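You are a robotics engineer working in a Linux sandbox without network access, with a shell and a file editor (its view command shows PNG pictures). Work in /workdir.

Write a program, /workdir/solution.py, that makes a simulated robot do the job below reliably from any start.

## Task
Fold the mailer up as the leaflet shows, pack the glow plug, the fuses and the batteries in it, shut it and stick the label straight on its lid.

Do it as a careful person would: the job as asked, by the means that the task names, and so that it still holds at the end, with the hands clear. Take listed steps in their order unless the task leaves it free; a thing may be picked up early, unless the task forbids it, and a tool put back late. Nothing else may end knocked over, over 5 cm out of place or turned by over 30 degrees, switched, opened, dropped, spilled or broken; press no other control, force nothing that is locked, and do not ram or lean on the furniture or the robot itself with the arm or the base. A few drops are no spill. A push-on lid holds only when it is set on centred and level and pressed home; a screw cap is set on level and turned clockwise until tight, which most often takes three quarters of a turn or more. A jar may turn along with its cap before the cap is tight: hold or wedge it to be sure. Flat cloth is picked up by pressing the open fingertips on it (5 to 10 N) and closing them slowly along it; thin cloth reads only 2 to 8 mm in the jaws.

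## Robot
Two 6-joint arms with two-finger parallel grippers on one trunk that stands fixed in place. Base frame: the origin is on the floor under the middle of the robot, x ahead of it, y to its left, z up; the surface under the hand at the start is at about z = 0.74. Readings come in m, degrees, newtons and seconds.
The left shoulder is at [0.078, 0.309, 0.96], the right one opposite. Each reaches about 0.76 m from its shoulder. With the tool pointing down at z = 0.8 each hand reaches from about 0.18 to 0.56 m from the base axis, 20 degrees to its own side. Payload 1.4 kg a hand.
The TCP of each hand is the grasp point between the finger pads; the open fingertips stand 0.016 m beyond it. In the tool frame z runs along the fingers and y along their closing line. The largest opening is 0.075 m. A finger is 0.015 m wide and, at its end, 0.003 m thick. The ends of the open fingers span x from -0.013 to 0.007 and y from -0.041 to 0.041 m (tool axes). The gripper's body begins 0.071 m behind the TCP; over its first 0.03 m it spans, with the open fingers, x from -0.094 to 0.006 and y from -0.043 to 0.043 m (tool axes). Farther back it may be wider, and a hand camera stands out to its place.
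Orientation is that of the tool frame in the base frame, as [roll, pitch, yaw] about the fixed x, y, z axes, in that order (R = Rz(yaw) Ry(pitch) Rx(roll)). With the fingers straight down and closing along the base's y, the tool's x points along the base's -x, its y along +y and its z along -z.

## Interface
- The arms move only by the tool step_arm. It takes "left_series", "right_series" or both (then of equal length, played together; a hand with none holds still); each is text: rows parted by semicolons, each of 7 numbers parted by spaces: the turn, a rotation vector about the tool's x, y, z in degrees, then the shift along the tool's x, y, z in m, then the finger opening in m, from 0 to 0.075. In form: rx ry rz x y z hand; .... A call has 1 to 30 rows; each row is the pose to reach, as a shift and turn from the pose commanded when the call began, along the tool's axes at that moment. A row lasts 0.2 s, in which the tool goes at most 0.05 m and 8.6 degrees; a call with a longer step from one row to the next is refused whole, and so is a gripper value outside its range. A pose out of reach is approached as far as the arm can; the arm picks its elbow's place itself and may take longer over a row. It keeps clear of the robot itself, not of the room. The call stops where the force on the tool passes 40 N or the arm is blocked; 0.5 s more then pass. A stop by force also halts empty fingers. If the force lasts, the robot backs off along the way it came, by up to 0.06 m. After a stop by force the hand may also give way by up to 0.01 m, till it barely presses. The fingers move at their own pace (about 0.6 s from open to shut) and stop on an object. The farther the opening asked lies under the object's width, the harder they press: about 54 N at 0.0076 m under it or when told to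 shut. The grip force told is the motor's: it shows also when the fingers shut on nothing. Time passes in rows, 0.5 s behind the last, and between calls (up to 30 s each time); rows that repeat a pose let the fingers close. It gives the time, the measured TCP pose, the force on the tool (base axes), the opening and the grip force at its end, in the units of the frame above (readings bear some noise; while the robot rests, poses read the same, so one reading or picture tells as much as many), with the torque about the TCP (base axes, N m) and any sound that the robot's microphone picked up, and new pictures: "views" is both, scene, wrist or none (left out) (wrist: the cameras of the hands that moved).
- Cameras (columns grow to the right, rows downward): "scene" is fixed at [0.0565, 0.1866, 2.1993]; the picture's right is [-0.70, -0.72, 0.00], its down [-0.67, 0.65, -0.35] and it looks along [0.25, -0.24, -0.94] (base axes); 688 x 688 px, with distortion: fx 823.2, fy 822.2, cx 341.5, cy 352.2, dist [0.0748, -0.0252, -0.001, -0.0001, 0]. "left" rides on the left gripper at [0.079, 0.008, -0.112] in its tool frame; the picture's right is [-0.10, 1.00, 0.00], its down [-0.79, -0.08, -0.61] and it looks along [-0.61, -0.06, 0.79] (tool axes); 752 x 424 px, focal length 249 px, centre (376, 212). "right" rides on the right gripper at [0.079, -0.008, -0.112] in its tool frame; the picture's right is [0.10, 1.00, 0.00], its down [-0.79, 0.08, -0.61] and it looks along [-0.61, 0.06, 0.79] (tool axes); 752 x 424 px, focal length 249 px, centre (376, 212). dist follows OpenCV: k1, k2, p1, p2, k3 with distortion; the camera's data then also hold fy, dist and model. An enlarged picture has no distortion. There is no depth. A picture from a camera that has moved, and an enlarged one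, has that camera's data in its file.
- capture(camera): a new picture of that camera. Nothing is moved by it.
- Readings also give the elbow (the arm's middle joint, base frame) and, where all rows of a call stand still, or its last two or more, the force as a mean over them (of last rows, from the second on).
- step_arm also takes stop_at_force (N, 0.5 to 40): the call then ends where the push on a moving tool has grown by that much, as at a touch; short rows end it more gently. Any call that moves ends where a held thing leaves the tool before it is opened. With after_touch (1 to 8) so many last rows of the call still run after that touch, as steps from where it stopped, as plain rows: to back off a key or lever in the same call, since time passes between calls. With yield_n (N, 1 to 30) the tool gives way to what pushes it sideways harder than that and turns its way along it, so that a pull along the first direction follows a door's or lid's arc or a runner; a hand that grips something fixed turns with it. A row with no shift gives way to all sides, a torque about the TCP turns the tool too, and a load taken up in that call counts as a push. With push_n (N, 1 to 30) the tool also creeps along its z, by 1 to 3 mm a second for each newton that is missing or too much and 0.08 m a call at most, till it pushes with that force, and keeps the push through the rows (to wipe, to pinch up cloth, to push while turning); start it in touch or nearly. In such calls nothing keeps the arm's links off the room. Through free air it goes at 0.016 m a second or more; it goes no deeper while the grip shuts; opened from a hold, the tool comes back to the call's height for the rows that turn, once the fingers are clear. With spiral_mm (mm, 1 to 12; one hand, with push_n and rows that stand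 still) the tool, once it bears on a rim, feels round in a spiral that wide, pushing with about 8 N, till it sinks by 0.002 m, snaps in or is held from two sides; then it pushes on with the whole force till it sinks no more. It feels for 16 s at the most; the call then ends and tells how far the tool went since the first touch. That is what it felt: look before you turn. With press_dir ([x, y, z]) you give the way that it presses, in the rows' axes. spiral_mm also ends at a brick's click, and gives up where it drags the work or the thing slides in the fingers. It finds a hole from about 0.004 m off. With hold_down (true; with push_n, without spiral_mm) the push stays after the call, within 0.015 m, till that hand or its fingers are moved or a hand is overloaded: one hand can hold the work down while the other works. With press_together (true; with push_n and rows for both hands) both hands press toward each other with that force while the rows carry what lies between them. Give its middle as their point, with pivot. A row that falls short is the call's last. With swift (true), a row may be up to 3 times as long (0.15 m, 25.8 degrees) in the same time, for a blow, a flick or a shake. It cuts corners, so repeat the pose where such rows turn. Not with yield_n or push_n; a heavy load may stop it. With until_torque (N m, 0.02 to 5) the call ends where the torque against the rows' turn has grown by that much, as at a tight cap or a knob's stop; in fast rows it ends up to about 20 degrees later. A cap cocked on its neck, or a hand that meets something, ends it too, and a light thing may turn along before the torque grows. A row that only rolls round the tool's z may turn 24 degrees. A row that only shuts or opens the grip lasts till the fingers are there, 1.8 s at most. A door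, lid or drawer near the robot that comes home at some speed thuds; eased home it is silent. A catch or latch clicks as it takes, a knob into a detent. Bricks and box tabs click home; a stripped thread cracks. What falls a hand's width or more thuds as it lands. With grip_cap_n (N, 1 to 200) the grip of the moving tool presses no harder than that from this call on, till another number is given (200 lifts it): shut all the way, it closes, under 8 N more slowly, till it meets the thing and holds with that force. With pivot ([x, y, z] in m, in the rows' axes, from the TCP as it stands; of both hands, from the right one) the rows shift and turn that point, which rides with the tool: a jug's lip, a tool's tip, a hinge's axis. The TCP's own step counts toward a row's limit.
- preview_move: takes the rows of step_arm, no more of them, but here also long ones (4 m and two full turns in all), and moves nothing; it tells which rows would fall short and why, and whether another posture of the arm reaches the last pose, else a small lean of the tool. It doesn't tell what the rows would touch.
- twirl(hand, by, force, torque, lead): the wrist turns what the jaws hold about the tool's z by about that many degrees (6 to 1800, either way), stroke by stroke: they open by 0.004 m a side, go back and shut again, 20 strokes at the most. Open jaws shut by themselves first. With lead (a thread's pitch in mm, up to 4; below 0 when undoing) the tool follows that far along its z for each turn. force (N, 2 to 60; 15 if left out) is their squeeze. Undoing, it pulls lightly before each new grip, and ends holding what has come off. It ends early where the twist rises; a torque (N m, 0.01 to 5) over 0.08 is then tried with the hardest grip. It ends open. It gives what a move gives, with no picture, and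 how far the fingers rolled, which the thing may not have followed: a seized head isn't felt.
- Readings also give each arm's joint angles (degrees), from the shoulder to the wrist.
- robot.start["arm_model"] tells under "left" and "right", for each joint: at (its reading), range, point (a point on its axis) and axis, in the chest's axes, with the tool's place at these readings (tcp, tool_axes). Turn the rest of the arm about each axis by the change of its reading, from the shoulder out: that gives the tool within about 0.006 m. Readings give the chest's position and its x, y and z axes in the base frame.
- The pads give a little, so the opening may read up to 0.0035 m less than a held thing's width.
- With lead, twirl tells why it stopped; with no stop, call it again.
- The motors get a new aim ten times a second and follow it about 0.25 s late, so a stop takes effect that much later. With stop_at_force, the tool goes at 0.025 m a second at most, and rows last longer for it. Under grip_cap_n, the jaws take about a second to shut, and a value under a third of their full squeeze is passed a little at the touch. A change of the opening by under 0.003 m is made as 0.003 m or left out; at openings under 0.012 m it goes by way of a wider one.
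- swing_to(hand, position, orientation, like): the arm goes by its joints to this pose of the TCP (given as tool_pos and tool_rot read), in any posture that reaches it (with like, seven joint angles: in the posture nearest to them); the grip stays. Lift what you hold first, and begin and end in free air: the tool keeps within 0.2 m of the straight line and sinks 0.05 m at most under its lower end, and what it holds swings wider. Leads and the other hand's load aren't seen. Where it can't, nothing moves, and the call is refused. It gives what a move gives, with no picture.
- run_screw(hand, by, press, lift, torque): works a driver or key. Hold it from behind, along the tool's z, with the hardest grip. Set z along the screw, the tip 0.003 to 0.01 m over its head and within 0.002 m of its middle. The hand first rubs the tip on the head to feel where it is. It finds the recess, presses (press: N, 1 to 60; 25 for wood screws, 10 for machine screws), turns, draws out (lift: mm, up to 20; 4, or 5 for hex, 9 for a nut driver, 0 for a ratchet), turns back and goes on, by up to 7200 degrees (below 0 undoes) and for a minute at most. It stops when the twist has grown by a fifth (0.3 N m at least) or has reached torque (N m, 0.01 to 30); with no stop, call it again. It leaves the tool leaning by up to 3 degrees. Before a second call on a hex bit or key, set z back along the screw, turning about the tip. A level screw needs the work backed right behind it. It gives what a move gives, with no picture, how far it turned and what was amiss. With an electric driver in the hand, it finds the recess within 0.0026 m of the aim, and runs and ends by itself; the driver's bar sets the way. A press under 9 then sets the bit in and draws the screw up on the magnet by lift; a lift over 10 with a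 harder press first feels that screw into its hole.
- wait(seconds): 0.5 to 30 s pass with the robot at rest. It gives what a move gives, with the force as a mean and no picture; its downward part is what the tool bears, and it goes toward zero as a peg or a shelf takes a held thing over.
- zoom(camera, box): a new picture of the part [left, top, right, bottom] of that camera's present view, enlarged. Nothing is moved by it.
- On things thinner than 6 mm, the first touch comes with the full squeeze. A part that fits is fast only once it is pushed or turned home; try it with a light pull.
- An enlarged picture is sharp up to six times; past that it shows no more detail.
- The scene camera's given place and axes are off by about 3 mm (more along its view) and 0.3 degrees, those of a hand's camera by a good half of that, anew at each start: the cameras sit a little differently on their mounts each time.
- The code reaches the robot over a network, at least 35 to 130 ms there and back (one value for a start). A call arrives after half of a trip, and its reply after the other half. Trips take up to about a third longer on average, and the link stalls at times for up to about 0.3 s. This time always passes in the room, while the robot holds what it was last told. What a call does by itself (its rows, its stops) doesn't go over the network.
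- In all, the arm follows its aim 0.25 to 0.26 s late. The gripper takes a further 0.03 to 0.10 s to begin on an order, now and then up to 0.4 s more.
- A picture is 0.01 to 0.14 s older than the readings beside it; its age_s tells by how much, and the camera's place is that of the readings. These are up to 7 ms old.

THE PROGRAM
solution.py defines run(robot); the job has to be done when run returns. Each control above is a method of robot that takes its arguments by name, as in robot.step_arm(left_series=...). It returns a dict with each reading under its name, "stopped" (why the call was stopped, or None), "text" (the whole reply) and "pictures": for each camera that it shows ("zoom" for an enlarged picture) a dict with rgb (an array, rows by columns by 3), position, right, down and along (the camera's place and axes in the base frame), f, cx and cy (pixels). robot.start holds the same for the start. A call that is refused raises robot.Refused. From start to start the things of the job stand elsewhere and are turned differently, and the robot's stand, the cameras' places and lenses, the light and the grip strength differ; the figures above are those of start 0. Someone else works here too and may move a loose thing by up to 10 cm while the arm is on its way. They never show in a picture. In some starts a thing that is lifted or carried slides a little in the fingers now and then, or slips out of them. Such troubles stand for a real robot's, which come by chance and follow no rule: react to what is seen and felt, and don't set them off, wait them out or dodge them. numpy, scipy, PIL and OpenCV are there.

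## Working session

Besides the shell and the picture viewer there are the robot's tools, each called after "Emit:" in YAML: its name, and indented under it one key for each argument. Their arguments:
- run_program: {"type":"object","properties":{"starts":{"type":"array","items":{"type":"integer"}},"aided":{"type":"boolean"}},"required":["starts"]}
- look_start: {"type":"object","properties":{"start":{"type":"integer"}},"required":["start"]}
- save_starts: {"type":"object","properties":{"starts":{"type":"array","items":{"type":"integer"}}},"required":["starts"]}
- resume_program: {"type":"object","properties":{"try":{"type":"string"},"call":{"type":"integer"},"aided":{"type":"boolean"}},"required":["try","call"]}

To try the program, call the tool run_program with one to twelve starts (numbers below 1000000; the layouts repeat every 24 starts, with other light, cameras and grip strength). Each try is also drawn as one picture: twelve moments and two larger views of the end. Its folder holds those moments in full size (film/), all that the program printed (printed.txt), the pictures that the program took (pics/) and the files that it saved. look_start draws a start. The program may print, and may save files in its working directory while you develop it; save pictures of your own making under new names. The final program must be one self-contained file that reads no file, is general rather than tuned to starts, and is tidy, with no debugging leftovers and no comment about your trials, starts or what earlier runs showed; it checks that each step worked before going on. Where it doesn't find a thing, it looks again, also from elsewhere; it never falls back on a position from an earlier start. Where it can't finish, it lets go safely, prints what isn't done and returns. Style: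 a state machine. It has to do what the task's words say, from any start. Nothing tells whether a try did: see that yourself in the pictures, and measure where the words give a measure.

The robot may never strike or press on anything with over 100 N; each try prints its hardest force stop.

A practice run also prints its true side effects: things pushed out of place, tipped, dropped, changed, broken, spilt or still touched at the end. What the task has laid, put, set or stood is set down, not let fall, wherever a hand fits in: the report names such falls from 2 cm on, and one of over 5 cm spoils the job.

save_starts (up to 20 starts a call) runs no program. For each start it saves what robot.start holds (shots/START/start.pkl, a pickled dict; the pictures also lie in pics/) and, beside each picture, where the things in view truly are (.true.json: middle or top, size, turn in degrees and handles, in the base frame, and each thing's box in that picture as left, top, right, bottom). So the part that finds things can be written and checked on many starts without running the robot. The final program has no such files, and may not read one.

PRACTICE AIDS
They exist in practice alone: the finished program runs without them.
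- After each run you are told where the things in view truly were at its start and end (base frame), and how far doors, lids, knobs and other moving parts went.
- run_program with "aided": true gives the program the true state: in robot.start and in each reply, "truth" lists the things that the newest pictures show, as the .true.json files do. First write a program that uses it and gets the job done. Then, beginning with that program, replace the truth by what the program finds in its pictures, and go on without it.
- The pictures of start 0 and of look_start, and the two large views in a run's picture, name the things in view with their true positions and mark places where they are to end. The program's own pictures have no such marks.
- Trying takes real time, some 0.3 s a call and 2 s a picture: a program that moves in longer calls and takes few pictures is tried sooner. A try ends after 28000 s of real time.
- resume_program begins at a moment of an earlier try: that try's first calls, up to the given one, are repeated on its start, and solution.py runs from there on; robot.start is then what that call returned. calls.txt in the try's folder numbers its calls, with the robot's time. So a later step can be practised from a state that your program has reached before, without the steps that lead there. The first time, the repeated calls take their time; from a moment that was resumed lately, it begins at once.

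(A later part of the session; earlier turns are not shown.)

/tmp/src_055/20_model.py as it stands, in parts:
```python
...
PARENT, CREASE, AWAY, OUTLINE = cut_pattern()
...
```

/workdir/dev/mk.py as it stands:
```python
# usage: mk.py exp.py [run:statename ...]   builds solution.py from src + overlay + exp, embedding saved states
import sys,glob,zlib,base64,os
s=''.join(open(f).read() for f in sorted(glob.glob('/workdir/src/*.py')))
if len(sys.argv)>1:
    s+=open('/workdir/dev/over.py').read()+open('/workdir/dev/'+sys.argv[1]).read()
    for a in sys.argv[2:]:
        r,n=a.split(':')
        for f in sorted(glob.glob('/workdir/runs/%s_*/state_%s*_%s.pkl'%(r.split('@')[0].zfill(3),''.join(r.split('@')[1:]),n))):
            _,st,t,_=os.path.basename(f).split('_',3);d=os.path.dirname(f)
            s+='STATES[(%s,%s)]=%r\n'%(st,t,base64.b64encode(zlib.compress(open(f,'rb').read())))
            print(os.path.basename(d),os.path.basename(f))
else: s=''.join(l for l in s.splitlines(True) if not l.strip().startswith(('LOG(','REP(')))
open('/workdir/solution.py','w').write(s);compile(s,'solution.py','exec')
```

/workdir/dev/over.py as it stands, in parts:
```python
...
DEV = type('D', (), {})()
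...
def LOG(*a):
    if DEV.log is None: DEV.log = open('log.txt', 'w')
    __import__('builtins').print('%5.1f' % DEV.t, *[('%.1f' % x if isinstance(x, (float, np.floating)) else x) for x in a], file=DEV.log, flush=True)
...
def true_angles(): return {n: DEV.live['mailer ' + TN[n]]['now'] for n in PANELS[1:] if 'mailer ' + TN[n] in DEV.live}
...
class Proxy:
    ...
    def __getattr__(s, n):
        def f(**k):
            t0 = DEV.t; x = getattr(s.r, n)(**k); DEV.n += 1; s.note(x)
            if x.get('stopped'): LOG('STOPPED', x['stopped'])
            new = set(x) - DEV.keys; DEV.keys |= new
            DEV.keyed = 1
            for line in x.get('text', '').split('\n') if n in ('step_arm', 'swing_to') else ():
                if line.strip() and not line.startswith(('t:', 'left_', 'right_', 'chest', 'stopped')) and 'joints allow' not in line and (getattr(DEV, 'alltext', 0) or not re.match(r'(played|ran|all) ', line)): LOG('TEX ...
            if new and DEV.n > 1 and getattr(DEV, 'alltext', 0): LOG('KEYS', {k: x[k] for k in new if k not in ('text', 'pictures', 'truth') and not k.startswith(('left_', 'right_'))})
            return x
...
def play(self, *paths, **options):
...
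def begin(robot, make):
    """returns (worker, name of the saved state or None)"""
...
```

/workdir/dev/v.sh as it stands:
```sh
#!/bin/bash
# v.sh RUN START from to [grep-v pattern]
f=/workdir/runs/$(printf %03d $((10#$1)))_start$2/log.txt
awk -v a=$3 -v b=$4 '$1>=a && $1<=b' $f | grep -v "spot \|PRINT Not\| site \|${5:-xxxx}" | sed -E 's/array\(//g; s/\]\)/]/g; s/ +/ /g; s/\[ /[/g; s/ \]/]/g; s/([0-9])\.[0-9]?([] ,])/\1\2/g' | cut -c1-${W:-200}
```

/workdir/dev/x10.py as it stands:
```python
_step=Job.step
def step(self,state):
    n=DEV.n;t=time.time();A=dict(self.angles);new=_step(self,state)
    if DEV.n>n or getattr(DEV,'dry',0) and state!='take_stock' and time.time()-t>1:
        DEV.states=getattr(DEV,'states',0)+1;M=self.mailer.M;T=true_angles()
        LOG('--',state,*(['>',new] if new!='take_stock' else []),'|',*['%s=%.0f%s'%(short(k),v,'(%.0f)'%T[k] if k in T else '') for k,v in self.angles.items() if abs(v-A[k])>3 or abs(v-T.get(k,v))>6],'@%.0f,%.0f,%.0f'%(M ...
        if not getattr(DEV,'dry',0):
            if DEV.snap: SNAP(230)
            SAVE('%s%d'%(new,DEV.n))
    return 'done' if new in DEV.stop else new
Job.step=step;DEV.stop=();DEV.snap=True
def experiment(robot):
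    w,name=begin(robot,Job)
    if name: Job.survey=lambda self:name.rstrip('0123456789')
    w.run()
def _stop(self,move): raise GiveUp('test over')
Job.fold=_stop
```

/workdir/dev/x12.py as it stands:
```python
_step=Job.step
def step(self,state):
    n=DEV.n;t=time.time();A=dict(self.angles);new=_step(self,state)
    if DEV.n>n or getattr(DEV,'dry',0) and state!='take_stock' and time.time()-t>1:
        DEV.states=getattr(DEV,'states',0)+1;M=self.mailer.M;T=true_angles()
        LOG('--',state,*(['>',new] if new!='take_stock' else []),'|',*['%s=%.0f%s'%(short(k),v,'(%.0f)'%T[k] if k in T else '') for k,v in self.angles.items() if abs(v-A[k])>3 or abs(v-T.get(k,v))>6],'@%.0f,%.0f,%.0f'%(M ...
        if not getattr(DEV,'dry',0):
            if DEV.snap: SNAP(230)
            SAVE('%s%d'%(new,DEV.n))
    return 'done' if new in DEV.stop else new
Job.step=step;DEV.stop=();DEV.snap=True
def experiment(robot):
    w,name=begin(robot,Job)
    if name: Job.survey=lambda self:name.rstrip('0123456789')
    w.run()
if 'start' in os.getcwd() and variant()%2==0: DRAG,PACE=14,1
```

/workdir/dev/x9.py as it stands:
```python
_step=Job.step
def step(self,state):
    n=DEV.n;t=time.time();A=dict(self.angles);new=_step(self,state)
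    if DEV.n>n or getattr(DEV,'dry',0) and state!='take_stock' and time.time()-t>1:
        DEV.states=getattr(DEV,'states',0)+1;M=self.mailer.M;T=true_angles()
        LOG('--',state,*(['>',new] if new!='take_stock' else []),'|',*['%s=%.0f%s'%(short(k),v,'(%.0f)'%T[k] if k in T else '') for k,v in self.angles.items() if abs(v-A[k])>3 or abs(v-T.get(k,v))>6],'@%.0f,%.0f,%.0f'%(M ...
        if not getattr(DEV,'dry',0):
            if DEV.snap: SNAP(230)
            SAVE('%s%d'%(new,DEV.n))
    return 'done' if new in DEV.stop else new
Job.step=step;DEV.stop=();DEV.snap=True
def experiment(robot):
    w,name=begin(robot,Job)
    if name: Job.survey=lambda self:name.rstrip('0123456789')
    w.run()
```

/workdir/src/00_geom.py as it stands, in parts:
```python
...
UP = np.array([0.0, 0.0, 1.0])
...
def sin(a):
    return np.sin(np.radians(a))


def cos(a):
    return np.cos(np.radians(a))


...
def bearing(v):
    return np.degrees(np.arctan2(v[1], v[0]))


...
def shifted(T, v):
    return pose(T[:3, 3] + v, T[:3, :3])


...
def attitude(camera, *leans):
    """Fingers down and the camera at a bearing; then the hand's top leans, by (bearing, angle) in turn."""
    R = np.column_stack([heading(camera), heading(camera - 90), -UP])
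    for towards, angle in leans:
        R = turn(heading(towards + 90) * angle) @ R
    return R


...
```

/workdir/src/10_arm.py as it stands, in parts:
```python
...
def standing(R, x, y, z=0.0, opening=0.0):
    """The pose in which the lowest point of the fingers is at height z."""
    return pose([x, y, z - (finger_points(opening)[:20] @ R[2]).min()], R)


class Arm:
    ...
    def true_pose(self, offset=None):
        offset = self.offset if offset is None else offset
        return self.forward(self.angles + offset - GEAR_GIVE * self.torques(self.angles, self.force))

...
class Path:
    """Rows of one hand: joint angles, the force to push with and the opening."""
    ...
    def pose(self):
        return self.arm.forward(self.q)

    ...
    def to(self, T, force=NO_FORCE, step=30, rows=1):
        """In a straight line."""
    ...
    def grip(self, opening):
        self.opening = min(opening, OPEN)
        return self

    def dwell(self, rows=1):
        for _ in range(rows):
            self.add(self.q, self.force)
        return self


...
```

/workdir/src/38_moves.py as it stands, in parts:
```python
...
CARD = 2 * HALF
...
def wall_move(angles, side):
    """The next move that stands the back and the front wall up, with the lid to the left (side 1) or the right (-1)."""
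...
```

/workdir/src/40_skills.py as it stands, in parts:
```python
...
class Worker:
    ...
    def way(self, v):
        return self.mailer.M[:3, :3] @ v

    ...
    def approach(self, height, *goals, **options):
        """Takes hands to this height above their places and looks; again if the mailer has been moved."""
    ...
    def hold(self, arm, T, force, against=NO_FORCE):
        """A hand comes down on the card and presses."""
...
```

```bash
cd /workdir; for n in 24 28 49 34 26; do grep -B3 -m1 "touch front" runs/056_start$n/log.txt | cut -c1-110 | grep -e "--" ; grep -e "-- " runs/056_start$n/log.txt | awk '{print $1,$3,$NF}' | tr '\n' ';' | cut -c1-400; echo; done; sed -i "s/'joints allow' not in line and/'joints allow' not in line and 'stops so far' not in line and/" dev/over.py
cat > dev/x13.py <<'E'
def experiment(robot):
    w,name=begin(robot,Job)
    move=wall_move(w.angles,w.side);panel=move.bend.panel
    arm,holder=w.hand[move.sign],w.hand[-move.sign];camera=90+90*w.side;x=-35*w.side
    away=AWAY[panel];out=bearing(away);edge=away*(OUTLINE[panel]@away[:2]).max()+np.array([x,0,0]);L=np.linalg.norm((edge-CREASE[panel])*[0,1,0])
    R0=attitude(camera)
    w.approach(80,(holder,move.held),(arm,pose(edge+away*12+UP*60,R0)))
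    w.hold(holder,move.held,24,away*6)
    def ang(): return true_angles().get(panel,-99)
    def attempt(mode,lean,N,rows,down=3.5,T=6.5):
        R=attitude(camera,(out,lean));opening=0 if mode=='outer' else 74 if lean<8 else 40
        side=R[:,1]*np.sign(R[:,1]@away)
        def at(a,gapp=0):
            p=edge+away*(L*cos(a)-L+gapp)+UP*L*sin(a)
            return w.at(pose(p+(side*3 if mode=='outer' else -side*opening/2)+UP*max(0,sin(lean))*(6 if mode=='outer' else 3),R))
        A=w.way(away)
        w.rig.play(Path(arm).grip(opening).to(shifted(at(0,12),UP*25),rows=4).to(shifted(at(0,12),UP*10)).to(at(0,12),-UP*down,rows=2).to(at(0),-UP*down-A*N,rows=4).dwell())
        e=(arm.true_pose()-at(0))[:3,3];F=arm.felt.copy();z0=arm.true_pose()[2,3];e2=np.clip(e,-6,6)
        w.rig.play(Path(arm).to(shifted(at(12),e2),-A*N*cos(12)+UP*(T*.75-N*sin(12)),rows=rows).dwell())
        a=ang();z=arm.true_pose()[2,3]-z0;F2=arm.felt.copy();d=(arm.true_pose()-at(0))[:3,3]@A
        LOG(mode,'lean',lean,'N',N,'rows',rows,'| e %.0f %.0f F %.0f %.0f'%(e@A,e[2],F@A,F[2]),'| ang',a,'edge',L*sin(a),'z',z,'d %.0f F %.0f %.0f'%(d,F2@A,F2[2]),'OK' if a>3 else '')
        w.rig.play(Path(arm).to(arm.true_pose(),rows=3).to(shifted(at(0,14),UP*25),rows=2))
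        if ang()>.25:
            P=w.at(standing(R0,*(edge-away*10)[:2],CARD))
            w.rig.play(Path(arm).grip(0).to(shifted(P,UP*25),rows=3).to(P,-UP*12,rows=3).dwell(4).to(shifted(P,UP*25),rows=2))
            if ang()>.25: LOG('   left',ang())
    for v in [('outer',1,14,2),('outer',1,14,10),('outer',1,22,3),('outer',8,14,3),('outer',-6,14,3),('outer',14,14,3),('pad',4,14,3),('pad',12,14,3),('pad',22,14,3),
              ('pad',4,22,3),('pad',12,22,3),('pad',12,14,10),('pad',12,8,3),('outer',8,22,10),('outer',1,8,3),('outer',1,14,2)]:
        try: attempt(*v)
        except Trouble as t: LOG(v,t);break
E
```

```text
127.3 -- raise_walls | fl=15(16) @417,3,-174 @431,-7,-175 t0 c104
3.3 survey c7;22.7 move_carton c21;39.1 move_carton c33;58.8 move_carton c47;79.3 move_mailer c63;98.6 move_mailer c78;112.2 move_mailer c92;127.3 raise_walls c104;143.2 raise_walls c116;156.8 raise_walls c128;171.3 raise_walls c140;185.2 raise_walls c152;199.6 raise_walls c164;

117.9 -- raise_walls | fl=13(14) @417,30,-11 @421,26,-12 t0 c88
3.9 survey c4;25.5 move_carton c18;46.0 move_mailer c32;67.4 move_mailer c48;83.3 move_mailer c62;101.3 move_carton c76;117.9 raise_walls c88;134.6 raise_walls c100;149.8 raise_walls c112;165.1 raise_walls c124;180.2 raise_walls c136;188.4 raise_walls c143;198.6 recover c153;

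175.9 -- move_mailer | @410,118,6 @417,119,5 t0 c146
3.2 survey c4;6.4 lay_plan c7;22.0 move_carton c17;39.7 move_mailer c32;61.2 move_mailer c50;79.5 move_mailer c68;96.3 move_mailer c83;112.5 raise_walls c95;127.0 raise_walls c107;141.1 raise_walls c119;159.4 move_carton c132;175.9 move_mailer c146;191.3 raise_walls c158;205.6 raise_walls c170;219.4 raise_walls c182;233.1 raise_walls c194;246.7 raise_walls c206;

3.2 survey c4;19.7 move_carton c16;36.5 move_carton c28;54.1 move_mailer c42;73.0 move_mailer c57;87.2 move_mailer c71;102.4 raise_walls c83;116.6 raise_walls c95;130.4 raise_walls c107;144.5 raise_walls c119;158.7 raise_walls c131;

142.3 -- raise_walls | fl=15(16) @402,17,174 @404,25,175 t0 c118
3.4 survey c4;24.7 move_carton c18;40.5 move_mailer c32;60.5 move_mailer c50;77.8 move_mailer c65;97.3 move_mailer c82;112.8 raise_walls c94;127.5 raise_walls c106;142.3 raise_walls c118;159.0 raise_walls c130;174.2 raise_walls c142;189.2 raise_walls c154;204.1 raise_walls c166;218.3 raise_walls c178;
```

```bash
cd /workdir; python3 dev/mk.py x13.py 56@24:take_stock104 56@28:take_stock88 56@34:take_stock71
```

```text
(no output)
```

Emit:
resume_program:
  try: "056_start24"
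  call: 104
  aided: true

```text
start 24: the program ran to its end; ended at 127 s after 0 calls; force stops 0; side effects: none; picture: runs/057_start24/film.png
truly, at the start (base frame, m): mailer middle [0.489, -0.136, 0.741], turned -125.0 degrees; glow plug middle [0.439, 0.194, 0.749], turned -45.0 degrees; mailer inside top [0.493, -0.139, 0.743], turned -125.0 degrees; fuses middle [0.422, 0.079, 0.748], turned 117.0 degrees; batteries middle [0.548, 0.236, 0.748], turned -57.0 degrees; label middle [0.449, -0.469, 0.815], turned -60.0 degrees; mailer right front ear middle [0.355, -0.182, 0.741], turned to -0.0 degrees (shut 90.0, open 0.0); mailer right wall top middle [0.401, -0.263, 0.741], turned to 0.0 degrees (shut 90.0, open 0.0); mailer right inner wall middle [0.382, -0.289, 0.741], turned to 0.0 degrees (shut 90.0, open 0.0); mailer right outer wall middle [0.419, -0.237, 0.741], turned to -0.0 degrees (shut 90.0, open 0.0); mailer front wall middle [0.42, -0.087, 0.741], turned to 0.0 degrees (shut 90.0, open 0.0); mailer right back ear middle [0.493, -0.279, 0.741], turned to 0.0 degrees (shut 90.0, open 0.0); mailer back wall middle [0.56, -0.185, 0.741], turned to -0.0 degrees (shut 90.0, open 0.0); mailer left front ear middle [0.486, 0.006, 0.741], turned to -0.0 degrees (shut 90.0, open 0.0); label feeder middle [0.484, -0.448, 0.777], turned -60.0 degrees; mailer left outer wall middle [0.56, -0.036, 0.741], turned to -0.0 degrees (shut 90.0, open 0.0)
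truly, at the end (base frame, m): mailer middle [0.431, -0.007, 0.742], turned -175.0 degrees; glow plug middle [0.459, 0.375, 0.749], turned -44.0 degrees; mailer inside top [0.431, -0.011, 0.743], turned -175.0 degrees; fuses middle [0.367, 0.325, 0.748], turned 118.0 degrees; batteries middle [0.565, 0.275, 0.748], turned -60.0 degrees; label middle [0.449, -0.469, 0.815], turned -60.0 degrees; mailer lid middle [0.444, -0.176, 0.741], turned to 0.0 degrees (shut 90.0, open 0.0); mailer tuck flap middle [0.451, -0.255, 0.749], turned to 16.4 degrees (shut 90.0, open 0.0); mailer right lid wing middle [0.341, -0.185, 0.742], turned to 0.1 degrees (shut 90.0, open 0.0); mailer back wall middle [0.438, -0.092, 0.742], turned to -0.0 degrees (shut 90.0, open 0.0); mailer right back ear middle [0.323, -0.1, 0.742], turned to 0.1 degrees (shut 90.0, open 0.0); label feeder middle [0.484, -0.448, 0.777], turned -60.0 degrees; mailer left lid wing middle [0.547, -0.169, 0.742], turned to 0.0 degrees (shut 90.0, open 0.0); mailer left back ear middle [0.552, -0.082, 0.742], turned to 0.0 degrees (shut 90.0, open 0.0); mailer right outer wall middle [0.309, -0.017, 0.742], turned to 0.0 degrees (shut 90.0, open 0.0); mailer right wall top middle [0.277, -0.019, 0.742], turned to -0.0 degrees (shut 90.0, open 0.0)
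truly, parts that move: mailer right front ear turns from 90 (shut) to 0 (open) degrees: -0 at the start, -0 to 0.1 on the way, 0.1 at the end; mailer right wall top turns from 90 (shut) to 0 (open) degrees: 0 at the start, 0 to 0 on the way, -0 at the end; mailer right inner wall turns from 90 (shut) to 0 (open) degrees: 0 at the start, 0 to 0 on the way, 0 at the end; mailer right outer wall turns from 90 (shut) to 0 (open) degrees: -0 at the start, -0 to -0 on the way, 0 at the end; mailer front wall turns from 90 (shut) to 0 (open) degrees: 0 at the start, 0 to 0.1 on the way, -0 at the end; mailer right back ear turns from 90 (shut) to 0 (open) degrees: 0 at the start, 0 to 0.1 on the way, 0.1 at the end; mailer back wall turns from 90 (shut) to 0 (open) degrees: -0 at the start, -0 to -0 on the way, -0 at the end; mailer left front ear turns from 90 (shut) to 0 (open) degrees: -0 at the start, -0 to -0 on the way, 0 at the end
```

Emit:
resume_program:
  try: "056_start34"
  call: 71
  aided: true

```text
start 34: the program ran to its end; ended at 88 s after 0 calls; force stops 0; side effects: none; picture: runs/058_start34/film.png
truly, at the start (base frame, m): mailer middle [0.536, 0.057, 0.741], turned 133.0 degrees; glow plug middle [0.309, 0.243, 0.749], turned 146.0 degrees; mailer inside top [0.533, 0.054, 0.743], turned 133.0 degrees; fuses middle [0.671, 0.287, 0.748], turned 74.0 degrees; batteries middle [0.519, 0.287, 0.748], turned 74.0 degrees; label middle [0.327, -0.368, 0.815], turned -99.0 degrees; mailer tuck flap middle [0.353, -0.113, 0.741], turned to -0.0 degrees (shut 90.0, open 0.0); mailer lid middle [0.412, -0.058, 0.741], turned to -0.0 degrees (shut 90.0, open 0.0); mailer right lid wing middle [0.341, 0.016, 0.741], turned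 to 0.0 degrees (shut 90.0, open 0.0); mailer left lid wing middle [0.482, -0.135, 0.741], turned to 0.0 degrees (shut 90.0, open 0.0); mailer back wall middle [0.473, -0.001, 0.741], turned to -0.0 degrees (shut 90.0, open 0.0); mailer right inner wall middle [0.408, 0.194, 0.741], turned to 0.0 degrees (shut 90.0, open 0.0); mailer right back ear middle [0.396, 0.084, 0.741], turned to 0.0 degrees (shut 90.0, open 0.0); mailer right wall top middle [0.43, 0.17, 0.741], turned to 0.0 degrees (shut 90.0, open 0.0); mailer left back ear middle [0.553, -0.084, 0.741], turned to 0.0 degrees (shut 90.0, open 0.0); mailer right outer wall middle [0.452, 0.147, 0.741], turned to -0.0 degrees (shut 90.0, open 0.0)
truly, at the end (base frame, m): mailer middle [0.436, 0.119, 0.742], turned 175.0 degrees; glow plug middle [0.319, 0.426, 0.749], turned 147.0 degrees; mailer inside top [0.436, 0.115, 0.743], turned 175.0 degrees; fuses middle [0.671, 0.287, 0.748], turned 74.0 degrees; batteries middle [0.546, 0.367, 0.748], turned 75.0 degrees; label middle [0.327, -0.368, 0.815], turned -99.0 degrees; mailer tuck flap middle [0.412, -0.129, 0.742], turned to -0.0 degrees (shut 90.0, open 0.0); mailer front wall middle [0.444, 0.204, 0.741], turned to 0.0 degrees (shut 90.0, open 0.0); mailer lid middle [0.42, -0.049, 0.742], turned to 0.0 degrees (shut 90.0, open 0.0); mailer right front ear middle [0.33, 0.214, 0.742], turned to 0.0 degrees (shut 90.0, open 0.0); mailer left lid wing middle [0.523, -0.06, 0.742], turned to 0.1 degrees (shut 90.0, open 0.0); mailer right outer wall middle [0.314, 0.131, 0.742], turned to 0.0 degrees (shut 90.0, open 0.0); mailer left front ear middle [0.558, 0.192, 0.742], turned to 0.0 degrees (shut 90.0, open 0.0); mailer right lid wing middle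 [0.317, -0.04, 0.742], turned to 0.1 degrees (shut 90.0, open 0.0); mailer right wall top middle [0.282, 0.134, 0.742], turned to 0.0 degrees (shut 90.0, open 0.0); mailer left outer wall middle [0.558, 0.108, 0.742], turned to 0.0 degrees (shut 90.0, open 0.0)
truly, parts that move: mailer tuck flap turns from 90 (shut) to 0 (open) degrees: -0 at the start, -0 to -0 on the way, -0 at the end; mailer lid turns from 90 (shut) to 0 (open) degrees: -0 at the start, -0 to -0 on the way, 0 at the end; mailer right lid wing turns from 90 (shut) to 0 (open) degrees: 0 at the start, 0 to 0.1 on the way, 0.1 at the end; mailer left lid wing turns from 90 (shut) to 0 (open) degrees: 0 at the start, 0 to 0.1 on the way, 0.1 at the end; mailer back wall turns from 90 (shut) to 0 (open) degrees: -0 at the start, -0.1 to -0 on the way, -0 at the end; mailer right inner wall turns from 90 (shut) to 0 (open) degrees: 0 at the start, 0 to 0 on the way, -0 at the end; mailer right back ear turns from 90 (shut) to 0 (open) degrees: 0 at the start, 0 to 0 on the way, 0 at the end; mailer right wall top turns from 90 (shut) to 0 (open) degrees: 0 at the start, 0 to 0 on the way, 0 at the end
```

```bash
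cd /workdir; for d in $(ls -d runs/* | tail -2); do echo $d; grep -v "see\|!" $d/log.txt | cut -c1-150; done
```

```text
runs/057_start24
127.4 TRACE [('run', 2580), ('experiment', 2583), ('begin', 2568)] ValueError: min() iterable argument is empty
runs/058_start34
 87.5 TRACE [('run', 2580), ('experiment', 2583), ('begin', 2568)] ValueError: min() iterable argument is empty
```

```bash
cd /workdir; sed -i "s/        LOG('--',state,\(.*\),'c%d'%DEV.n)/        LOG('--',state,\1,'c%d'%(DEV.n+DEV.snap))/" dev/x9.py dev/x10.py dev/x12.py; grep -c "DEV.n+DEV.snap" dev/x9.py; python3 dev/mk.py x13.py 56@24:take_stock105 56@28:take_stock89 56@34:take_stock72
```

```text
1
056_start24 state_24_1273_take_stock105.pkl
056_start28 state_28_1179_take_stock89.pkl
056_start34 state_34_872_take_stock72.pkl
```

Emit:
resume_program:
  try: "056_start24"
  call: 105
  aided: true

```text
start 24: the program ran to its end; ended at 185 s after 26 calls; force stops 0; side effects: order mailer is still touched; picture: runs/059_start24/film.png
truly, at the start (base frame, m): mailer middle [0.489, -0.136, 0.741], turned -125.0 degrees; glow plug middle [0.439, 0.194, 0.749], turned -45.0 degrees; mailer inside top [0.493, -0.139, 0.743], turned -125.0 degrees; fuses middle [0.422, 0.079, 0.748], turned 117.0 degrees; batteries middle [0.548, 0.236, 0.748], turned -57.0 degrees; label middle [0.449, -0.469, 0.815], turned -60.0 degrees; mailer right front ear middle [0.355, -0.182, 0.741], turned to -0.0 degrees (shut 90.0, open 0.0); mailer right wall top middle [0.401, -0.263, 0.741], turned to 0.0 degrees (shut 90.0, open 0.0); mailer right inner wall middle [0.382, -0.289, 0.741], turned to 0.0 degrees (shut 90.0, open 0.0); mailer right outer wall middle [0.419, -0.237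, 0.741], turned to -0.0 degrees (shut 90.0, open 0.0); mailer front wall middle [0.42, -0.087, 0.741], turned to 0.0 degrees (shut 90.0, open 0.0); mailer right back ear middle [0.493, -0.279, 0.741], turned to 0.0 degrees (shut 90.0, open 0.0); mailer back wall middle [0.56, -0.185, 0.741], turned to -0.0 degrees (shut 90.0, open 0.0); mailer left front ear middle [0.486, 0.006, 0.741], turned to -0.0 degrees (shut 90.0, open 0.0); label feeder middle [0.484, -0.448, 0.777], turned -60.0 degrees; mailer left outer wall middle [0.56, -0.036, 0.741], turned to -0.0 degrees (shut 90.0, open 0.0)
truly, at the end (base frame, m): mailer middle [0.431, -0.004, 0.742], turned -176.0 degrees; glow plug middle [0.459, 0.375, 0.749], turned -44.0 degrees; mailer inside top [0.431, -0.008, 0.743], turned -176.0 degrees; fuses middle [0.367, 0.325, 0.748], turned 118.0 degrees; batteries middle [0.565, 0.275, 0.748], turned -60.0 degrees; label middle [0.449, -0.469, 0.815], turned -60.0 degrees; mailer front wall middle [0.425, 0.081, 0.742], turned to 0.4 degrees (shut 90.0, open 0.0); mailer back wall middle [0.437, -0.089, 0.741], turned to -0.0 degrees (shut 90.0, open 0.0); mailer right back ear middle [0.322, -0.096, 0.742], turned to 0.1 degrees (shut 90.0, open 0.0); mailer right front ear middle [0.31, 0.072, 0.742], turned to 1.0 degrees (shut 90.0, open 0.0); mailer right outer wall middle [0.309, -0.013, 0.742], turned to 0.1 degrees (shut 90.0, open 0.0); mailer right wall top middle [0.276, -0.015, 0.742], turned to -0.0 degrees (shut 90.0, open 0.0); mailer lid middle [0.443, -0.173, 0.742], turned to 0.0 degrees (shut 90.0, open 0.0); mailer right lid wing middle [0.34, -0.181, 0.742], turned to 0.1 degrees (shut 90.0, open 0.0); mailer right inner wall middle [0.245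, -0.017, 0.742], turned to -0.0 degrees (shut 90.0, open 0.0); mailer left front ear middle [0.539, 0.088, 0.742], turned to 0.0 degrees (shut 90.0, open 0.0)
truly, parts that move: mailer right front ear turns from 90 (shut) to 0 (open) degrees: -0 at the start, -0 to 1 on the way, 1 at the end; mailer right wall top turns from 90 (shut) to 0 (open) degrees: 0 at the start, 0 to 0 on the way, -0 at the end; mailer right inner wall turns from 90 (shut) to 0 (open) degrees: 0 at the start, 0 to 0 on the way, -0 at the end; mailer right outer wall turns from 90 (shut) to 0 (open) degrees: -0 at the start, -0 to 0.1 on the way, 0.1 at the end; mailer front wall turns from 90 (shut) to 0 (open) degrees: 0 at the start, 0 to 2 on the way, 0.4 at the end; mailer right back ear turns from 90 (shut) to 0 (open) degrees: 0 at the start, 0 to 0.1 on the way, 0.1 at the end; mailer back wall turns from 90 (shut) to 0 (open) degrees: -0 at the start, -0 to -0 on the way, -0 at the end; mailer left front ear turns from 90 (shut) to 0 (open) degrees: -0 at the start, -0 to -0 on the way, 0 at the end
```

Emit:
resume_program:
  try: "056_start34"
  call: 72
  aided: true

```text
start 34: the program ran to its end; ended at 145 s after 26 calls; force stops 0; side effects: order mailer lid is still touched; picture: runs/060_start34/film.png
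truly, at the start (base frame, m): mailer middle [0.536, 0.057, 0.741], turned 133.0 degrees; glow plug middle [0.309, 0.243, 0.749], turned 146.0 degrees; mailer inside top [0.533, 0.054, 0.743], turned 133.0 degrees; fuses middle [0.671, 0.287, 0.748], turned 74.0 degrees; batteries middle [0.519, 0.287, 0.748], turned 74.0 degrees; label middle [0.327, -0.368, 0.815], turned -99.0 degrees; mailer tuck flap middle [0.353, -0.113, 0.741], turned to -0.0 degrees (shut 90.0, open 0.0); mailer lid middle [0.412, -0.058, 0.741], turned to -0.0 degrees (shut 90.0, open 0.0); mailer right lid wing middle [0.341, 0.016, 0.741], turned to 0.0 degrees (shut 90.0, open 0.0); mailer left lid wing middle [0.482, -0.135, 0.741], turned to 0.0 degrees (shut 90.0, open 0.0); mailer back wall middle [0.473, -0.001, 0.741], turned to -0.0 degrees (shut 90.0, open 0.0); mailer right inner wall middle [0.408, 0.194, 0.741], turned to 0.0 degrees (shut 90.0, open 0.0); mailer right back ear middle [0.396, 0.084, 0.741], turned to 0.0 degrees (shut 90.0, open 0.0); mailer right wall top middle [0.43, 0.17, 0.741], turned to 0.0 degrees (shut 90.0, open 0.0); mailer left back ear middle [0.553, -0.084, 0.741], turned to 0.0 degrees (shut 90.0, open 0.0); mailer right outer wall middle [0.452, 0.147, 0.741], turned to -0.0 degrees (shut 90.0, open 0.0)
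truly, at the end (base frame, m): mailer middle [0.436, 0.119, 0.742], turned 175.0 degrees; glow plug middle [0.319, 0.426, 0.749], turned 147.0 degrees; mailer inside top [0.435, 0.115, 0.743], turned 175.0 degrees; fuses middle [0.671, 0.287, 0.748], turned 74.0 degrees; batteries middle [0.546, 0.367, 0.748], turned 75.0 degrees; label middle [0.327, -0.368, 0.815], turned -99.0 degrees; mailer tuck flap middle [0.413, -0.129, 0.742], turned to 0.2 degrees (shut 90.0, open 0.0); mailer lid middle [0.42, -0.049, 0.741], turned to 0.0 degrees (shut 90.0, open 0.0); mailer right lid wing middle [0.317, -0.041, 0.742], turned to 0.1 degrees (shut 90.0, open 0.0); mailer back wall middle [0.428, 0.034, 0.742], turned to -0.0 degrees (shut 90.0, open 0.0); mailer right back ear middle [0.314, 0.046, 0.742], turned to 0.1 degrees (shut 90.0, open 0.0); mailer left lid wing middle [0.523, -0.06, 0.742], turned to 0.1 degrees (shut 90.0, open 0.0); mailer left back ear middle [0.542, 0.025, 0.742], turned to 0.1 degrees (shut 90.0, open 0.0); mailer right outer wall middle [0.314, 0.131, 0.742], turned to 0.0 degrees (shut 90.0, open 0.0); mailer right wall top middle [0.282, 0.134, 0.742], turned to -0.0 degrees (shut 90.0, open 0.0); mailer right inner wall middle [0.25, 0.137, 0.742], turned to 0.0 degrees (shut 90.0, open 0.0)
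truly, parts that move: mailer tuck flap turns from 90 (shut) to 0 (open) degrees: -0 at the start, -0 to 12.2 on the way, 0.2 at the end; mailer lid turns from 90 (shut) to 0 (open) degrees: -0 at the start, -0 to -0 on the way, 0 at the end; mailer right lid wing turns from 90 (shut) to 0 (open) degrees: 0 at the start, 0 to 0.1 on the way, 0.1 at the end; mailer left lid wing turns from 90 (shut) to 0 (open) degrees: 0 at the start, 0 to 0.1 on the way, 0.1 at the end; mailer back wall turns from 90 (shut) to 0 (open) degrees: -0 at the start, -0.1 to -0 on the way, -0 at the end; mailer right inner wall turns from 90 (shut) to 0 (open) degrees: 0 at the start, 0 to 0 on the way, 0 at the end; mailer right back ear turns from 90 (shut) to 0 (open) degrees: 0 at the start, 0 to 0.1 on the way, 0.1 at the end; mailer right wall top turns from 90 (shut) to 0 (open) degrees: 0 at the start, 0 to 0 on the way, -0 at the end
```

```bash
cd /workdir; for d in $(ls -d runs/* | tail -2); do echo $d; grep -v "see\|!" $d/log.txt | cut -c1-150; done
```

```text
runs/059_start24
128.4 resumed (24, 1273) take_stock105
134.3 hold r [43.3 36.4  4.1] aim [35.  35.   4.5] F [-0.9  8.9 25.1] |  @431,-6,-175 t0
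138.7 outer lean 1 N 14 rows 2 | e -2 -2 F 15 2 | ang 0.4 edge 0.4 z 38.5 d -75 F -1 -1 
150.4 outer lean 1 N 14 rows 10 | e -68 15 F 3 1 | ang -0.0 edge -0.0 z 23.5 d -79 F 1 -2 
157.2 outer lean 1 N 22 rows 3 | e -106 26 F 3 1 | ang -0.0 edge -0.0 z 28.3 d -118 F -0 -3 
164.2 outer lean 8 N 14 rows 3 | e -38 7 F 1 1 | ang -0.0 edge -0.0 z 36.5 d -76 F 0 -3 
171.0 outer lean -6 N 14 rows 3 | e -0 -1 F 17 0 | ang 0.1 edge 0.1 z 30.3 d -70 F -2 -1 
177.6 outer lean 14 N 14 rows 3 | e -52 15 F 2 2 | ang -0.0 edge -0.0 z 31.5 d -71 F 2 -1 
184.9 STOPPED stopped in row 4 (left hand): the arm was blocked (hand on something outside); the commanded pose is now the measured one
184.9 ('pad', 4, 14, 3) stopped in row 4 (left hand): the arm was blocked (hand on something outside); the commanded pose is now the measured one
runs/060_start34
 87.9 resumed (34, 872) take_stock72
 93.8 hold l [ 42.8 164.7   3.6] aim [ 35.  165.    4.2] F [-0.6 -6.5 25.2] |  @436,119,175 t0
 98.2 outer lean 1 N 14 rows 2 | e -7 -1 F 13 2 | ang 11.8 edge 10.8 z 11.6 d -8 F 13 -3 OK
106.2 outer lean 1 N 14 rows 10 | e -6 -1 F 13 1 | ang 0.6 edge 0.6 z 31.0 d -73 F 0 -2 
116.2 outer lean 1 N 22 rows 3 | e -7 0 F 21 2 | ang 0.0 edge 0.0 z 47.3 d -114 F -1 -1 
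123.3 outer lean 8 N 14 rows 3 | e -8 1 F 11 3 | ang 0.0 edge 0.0 z 32.3 d -67 F 0 -2 
130.1 outer lean -6 N 14 rows 3 | e -6 -2 F 15 2 | ang 12.2 edge 11.1 z 11.9 d -8 F 13 -4 OK
136.3 outer lean 14 N 14 rows 3 | e -7 -1 F 13 2 | ang 0.4 edge 0.4 z 37.2 d -63 F -1 -1 
144.7 STOPPED stopped in row 11 (left hand): the arm was blocked (hand on something outside); the commanded pose is now the measured one
144.7 ('pad', 4, 14, 3) stopped in row 11 (left hand): the arm was blocked (hand on something outside); the commanded pose is now the measured one
```

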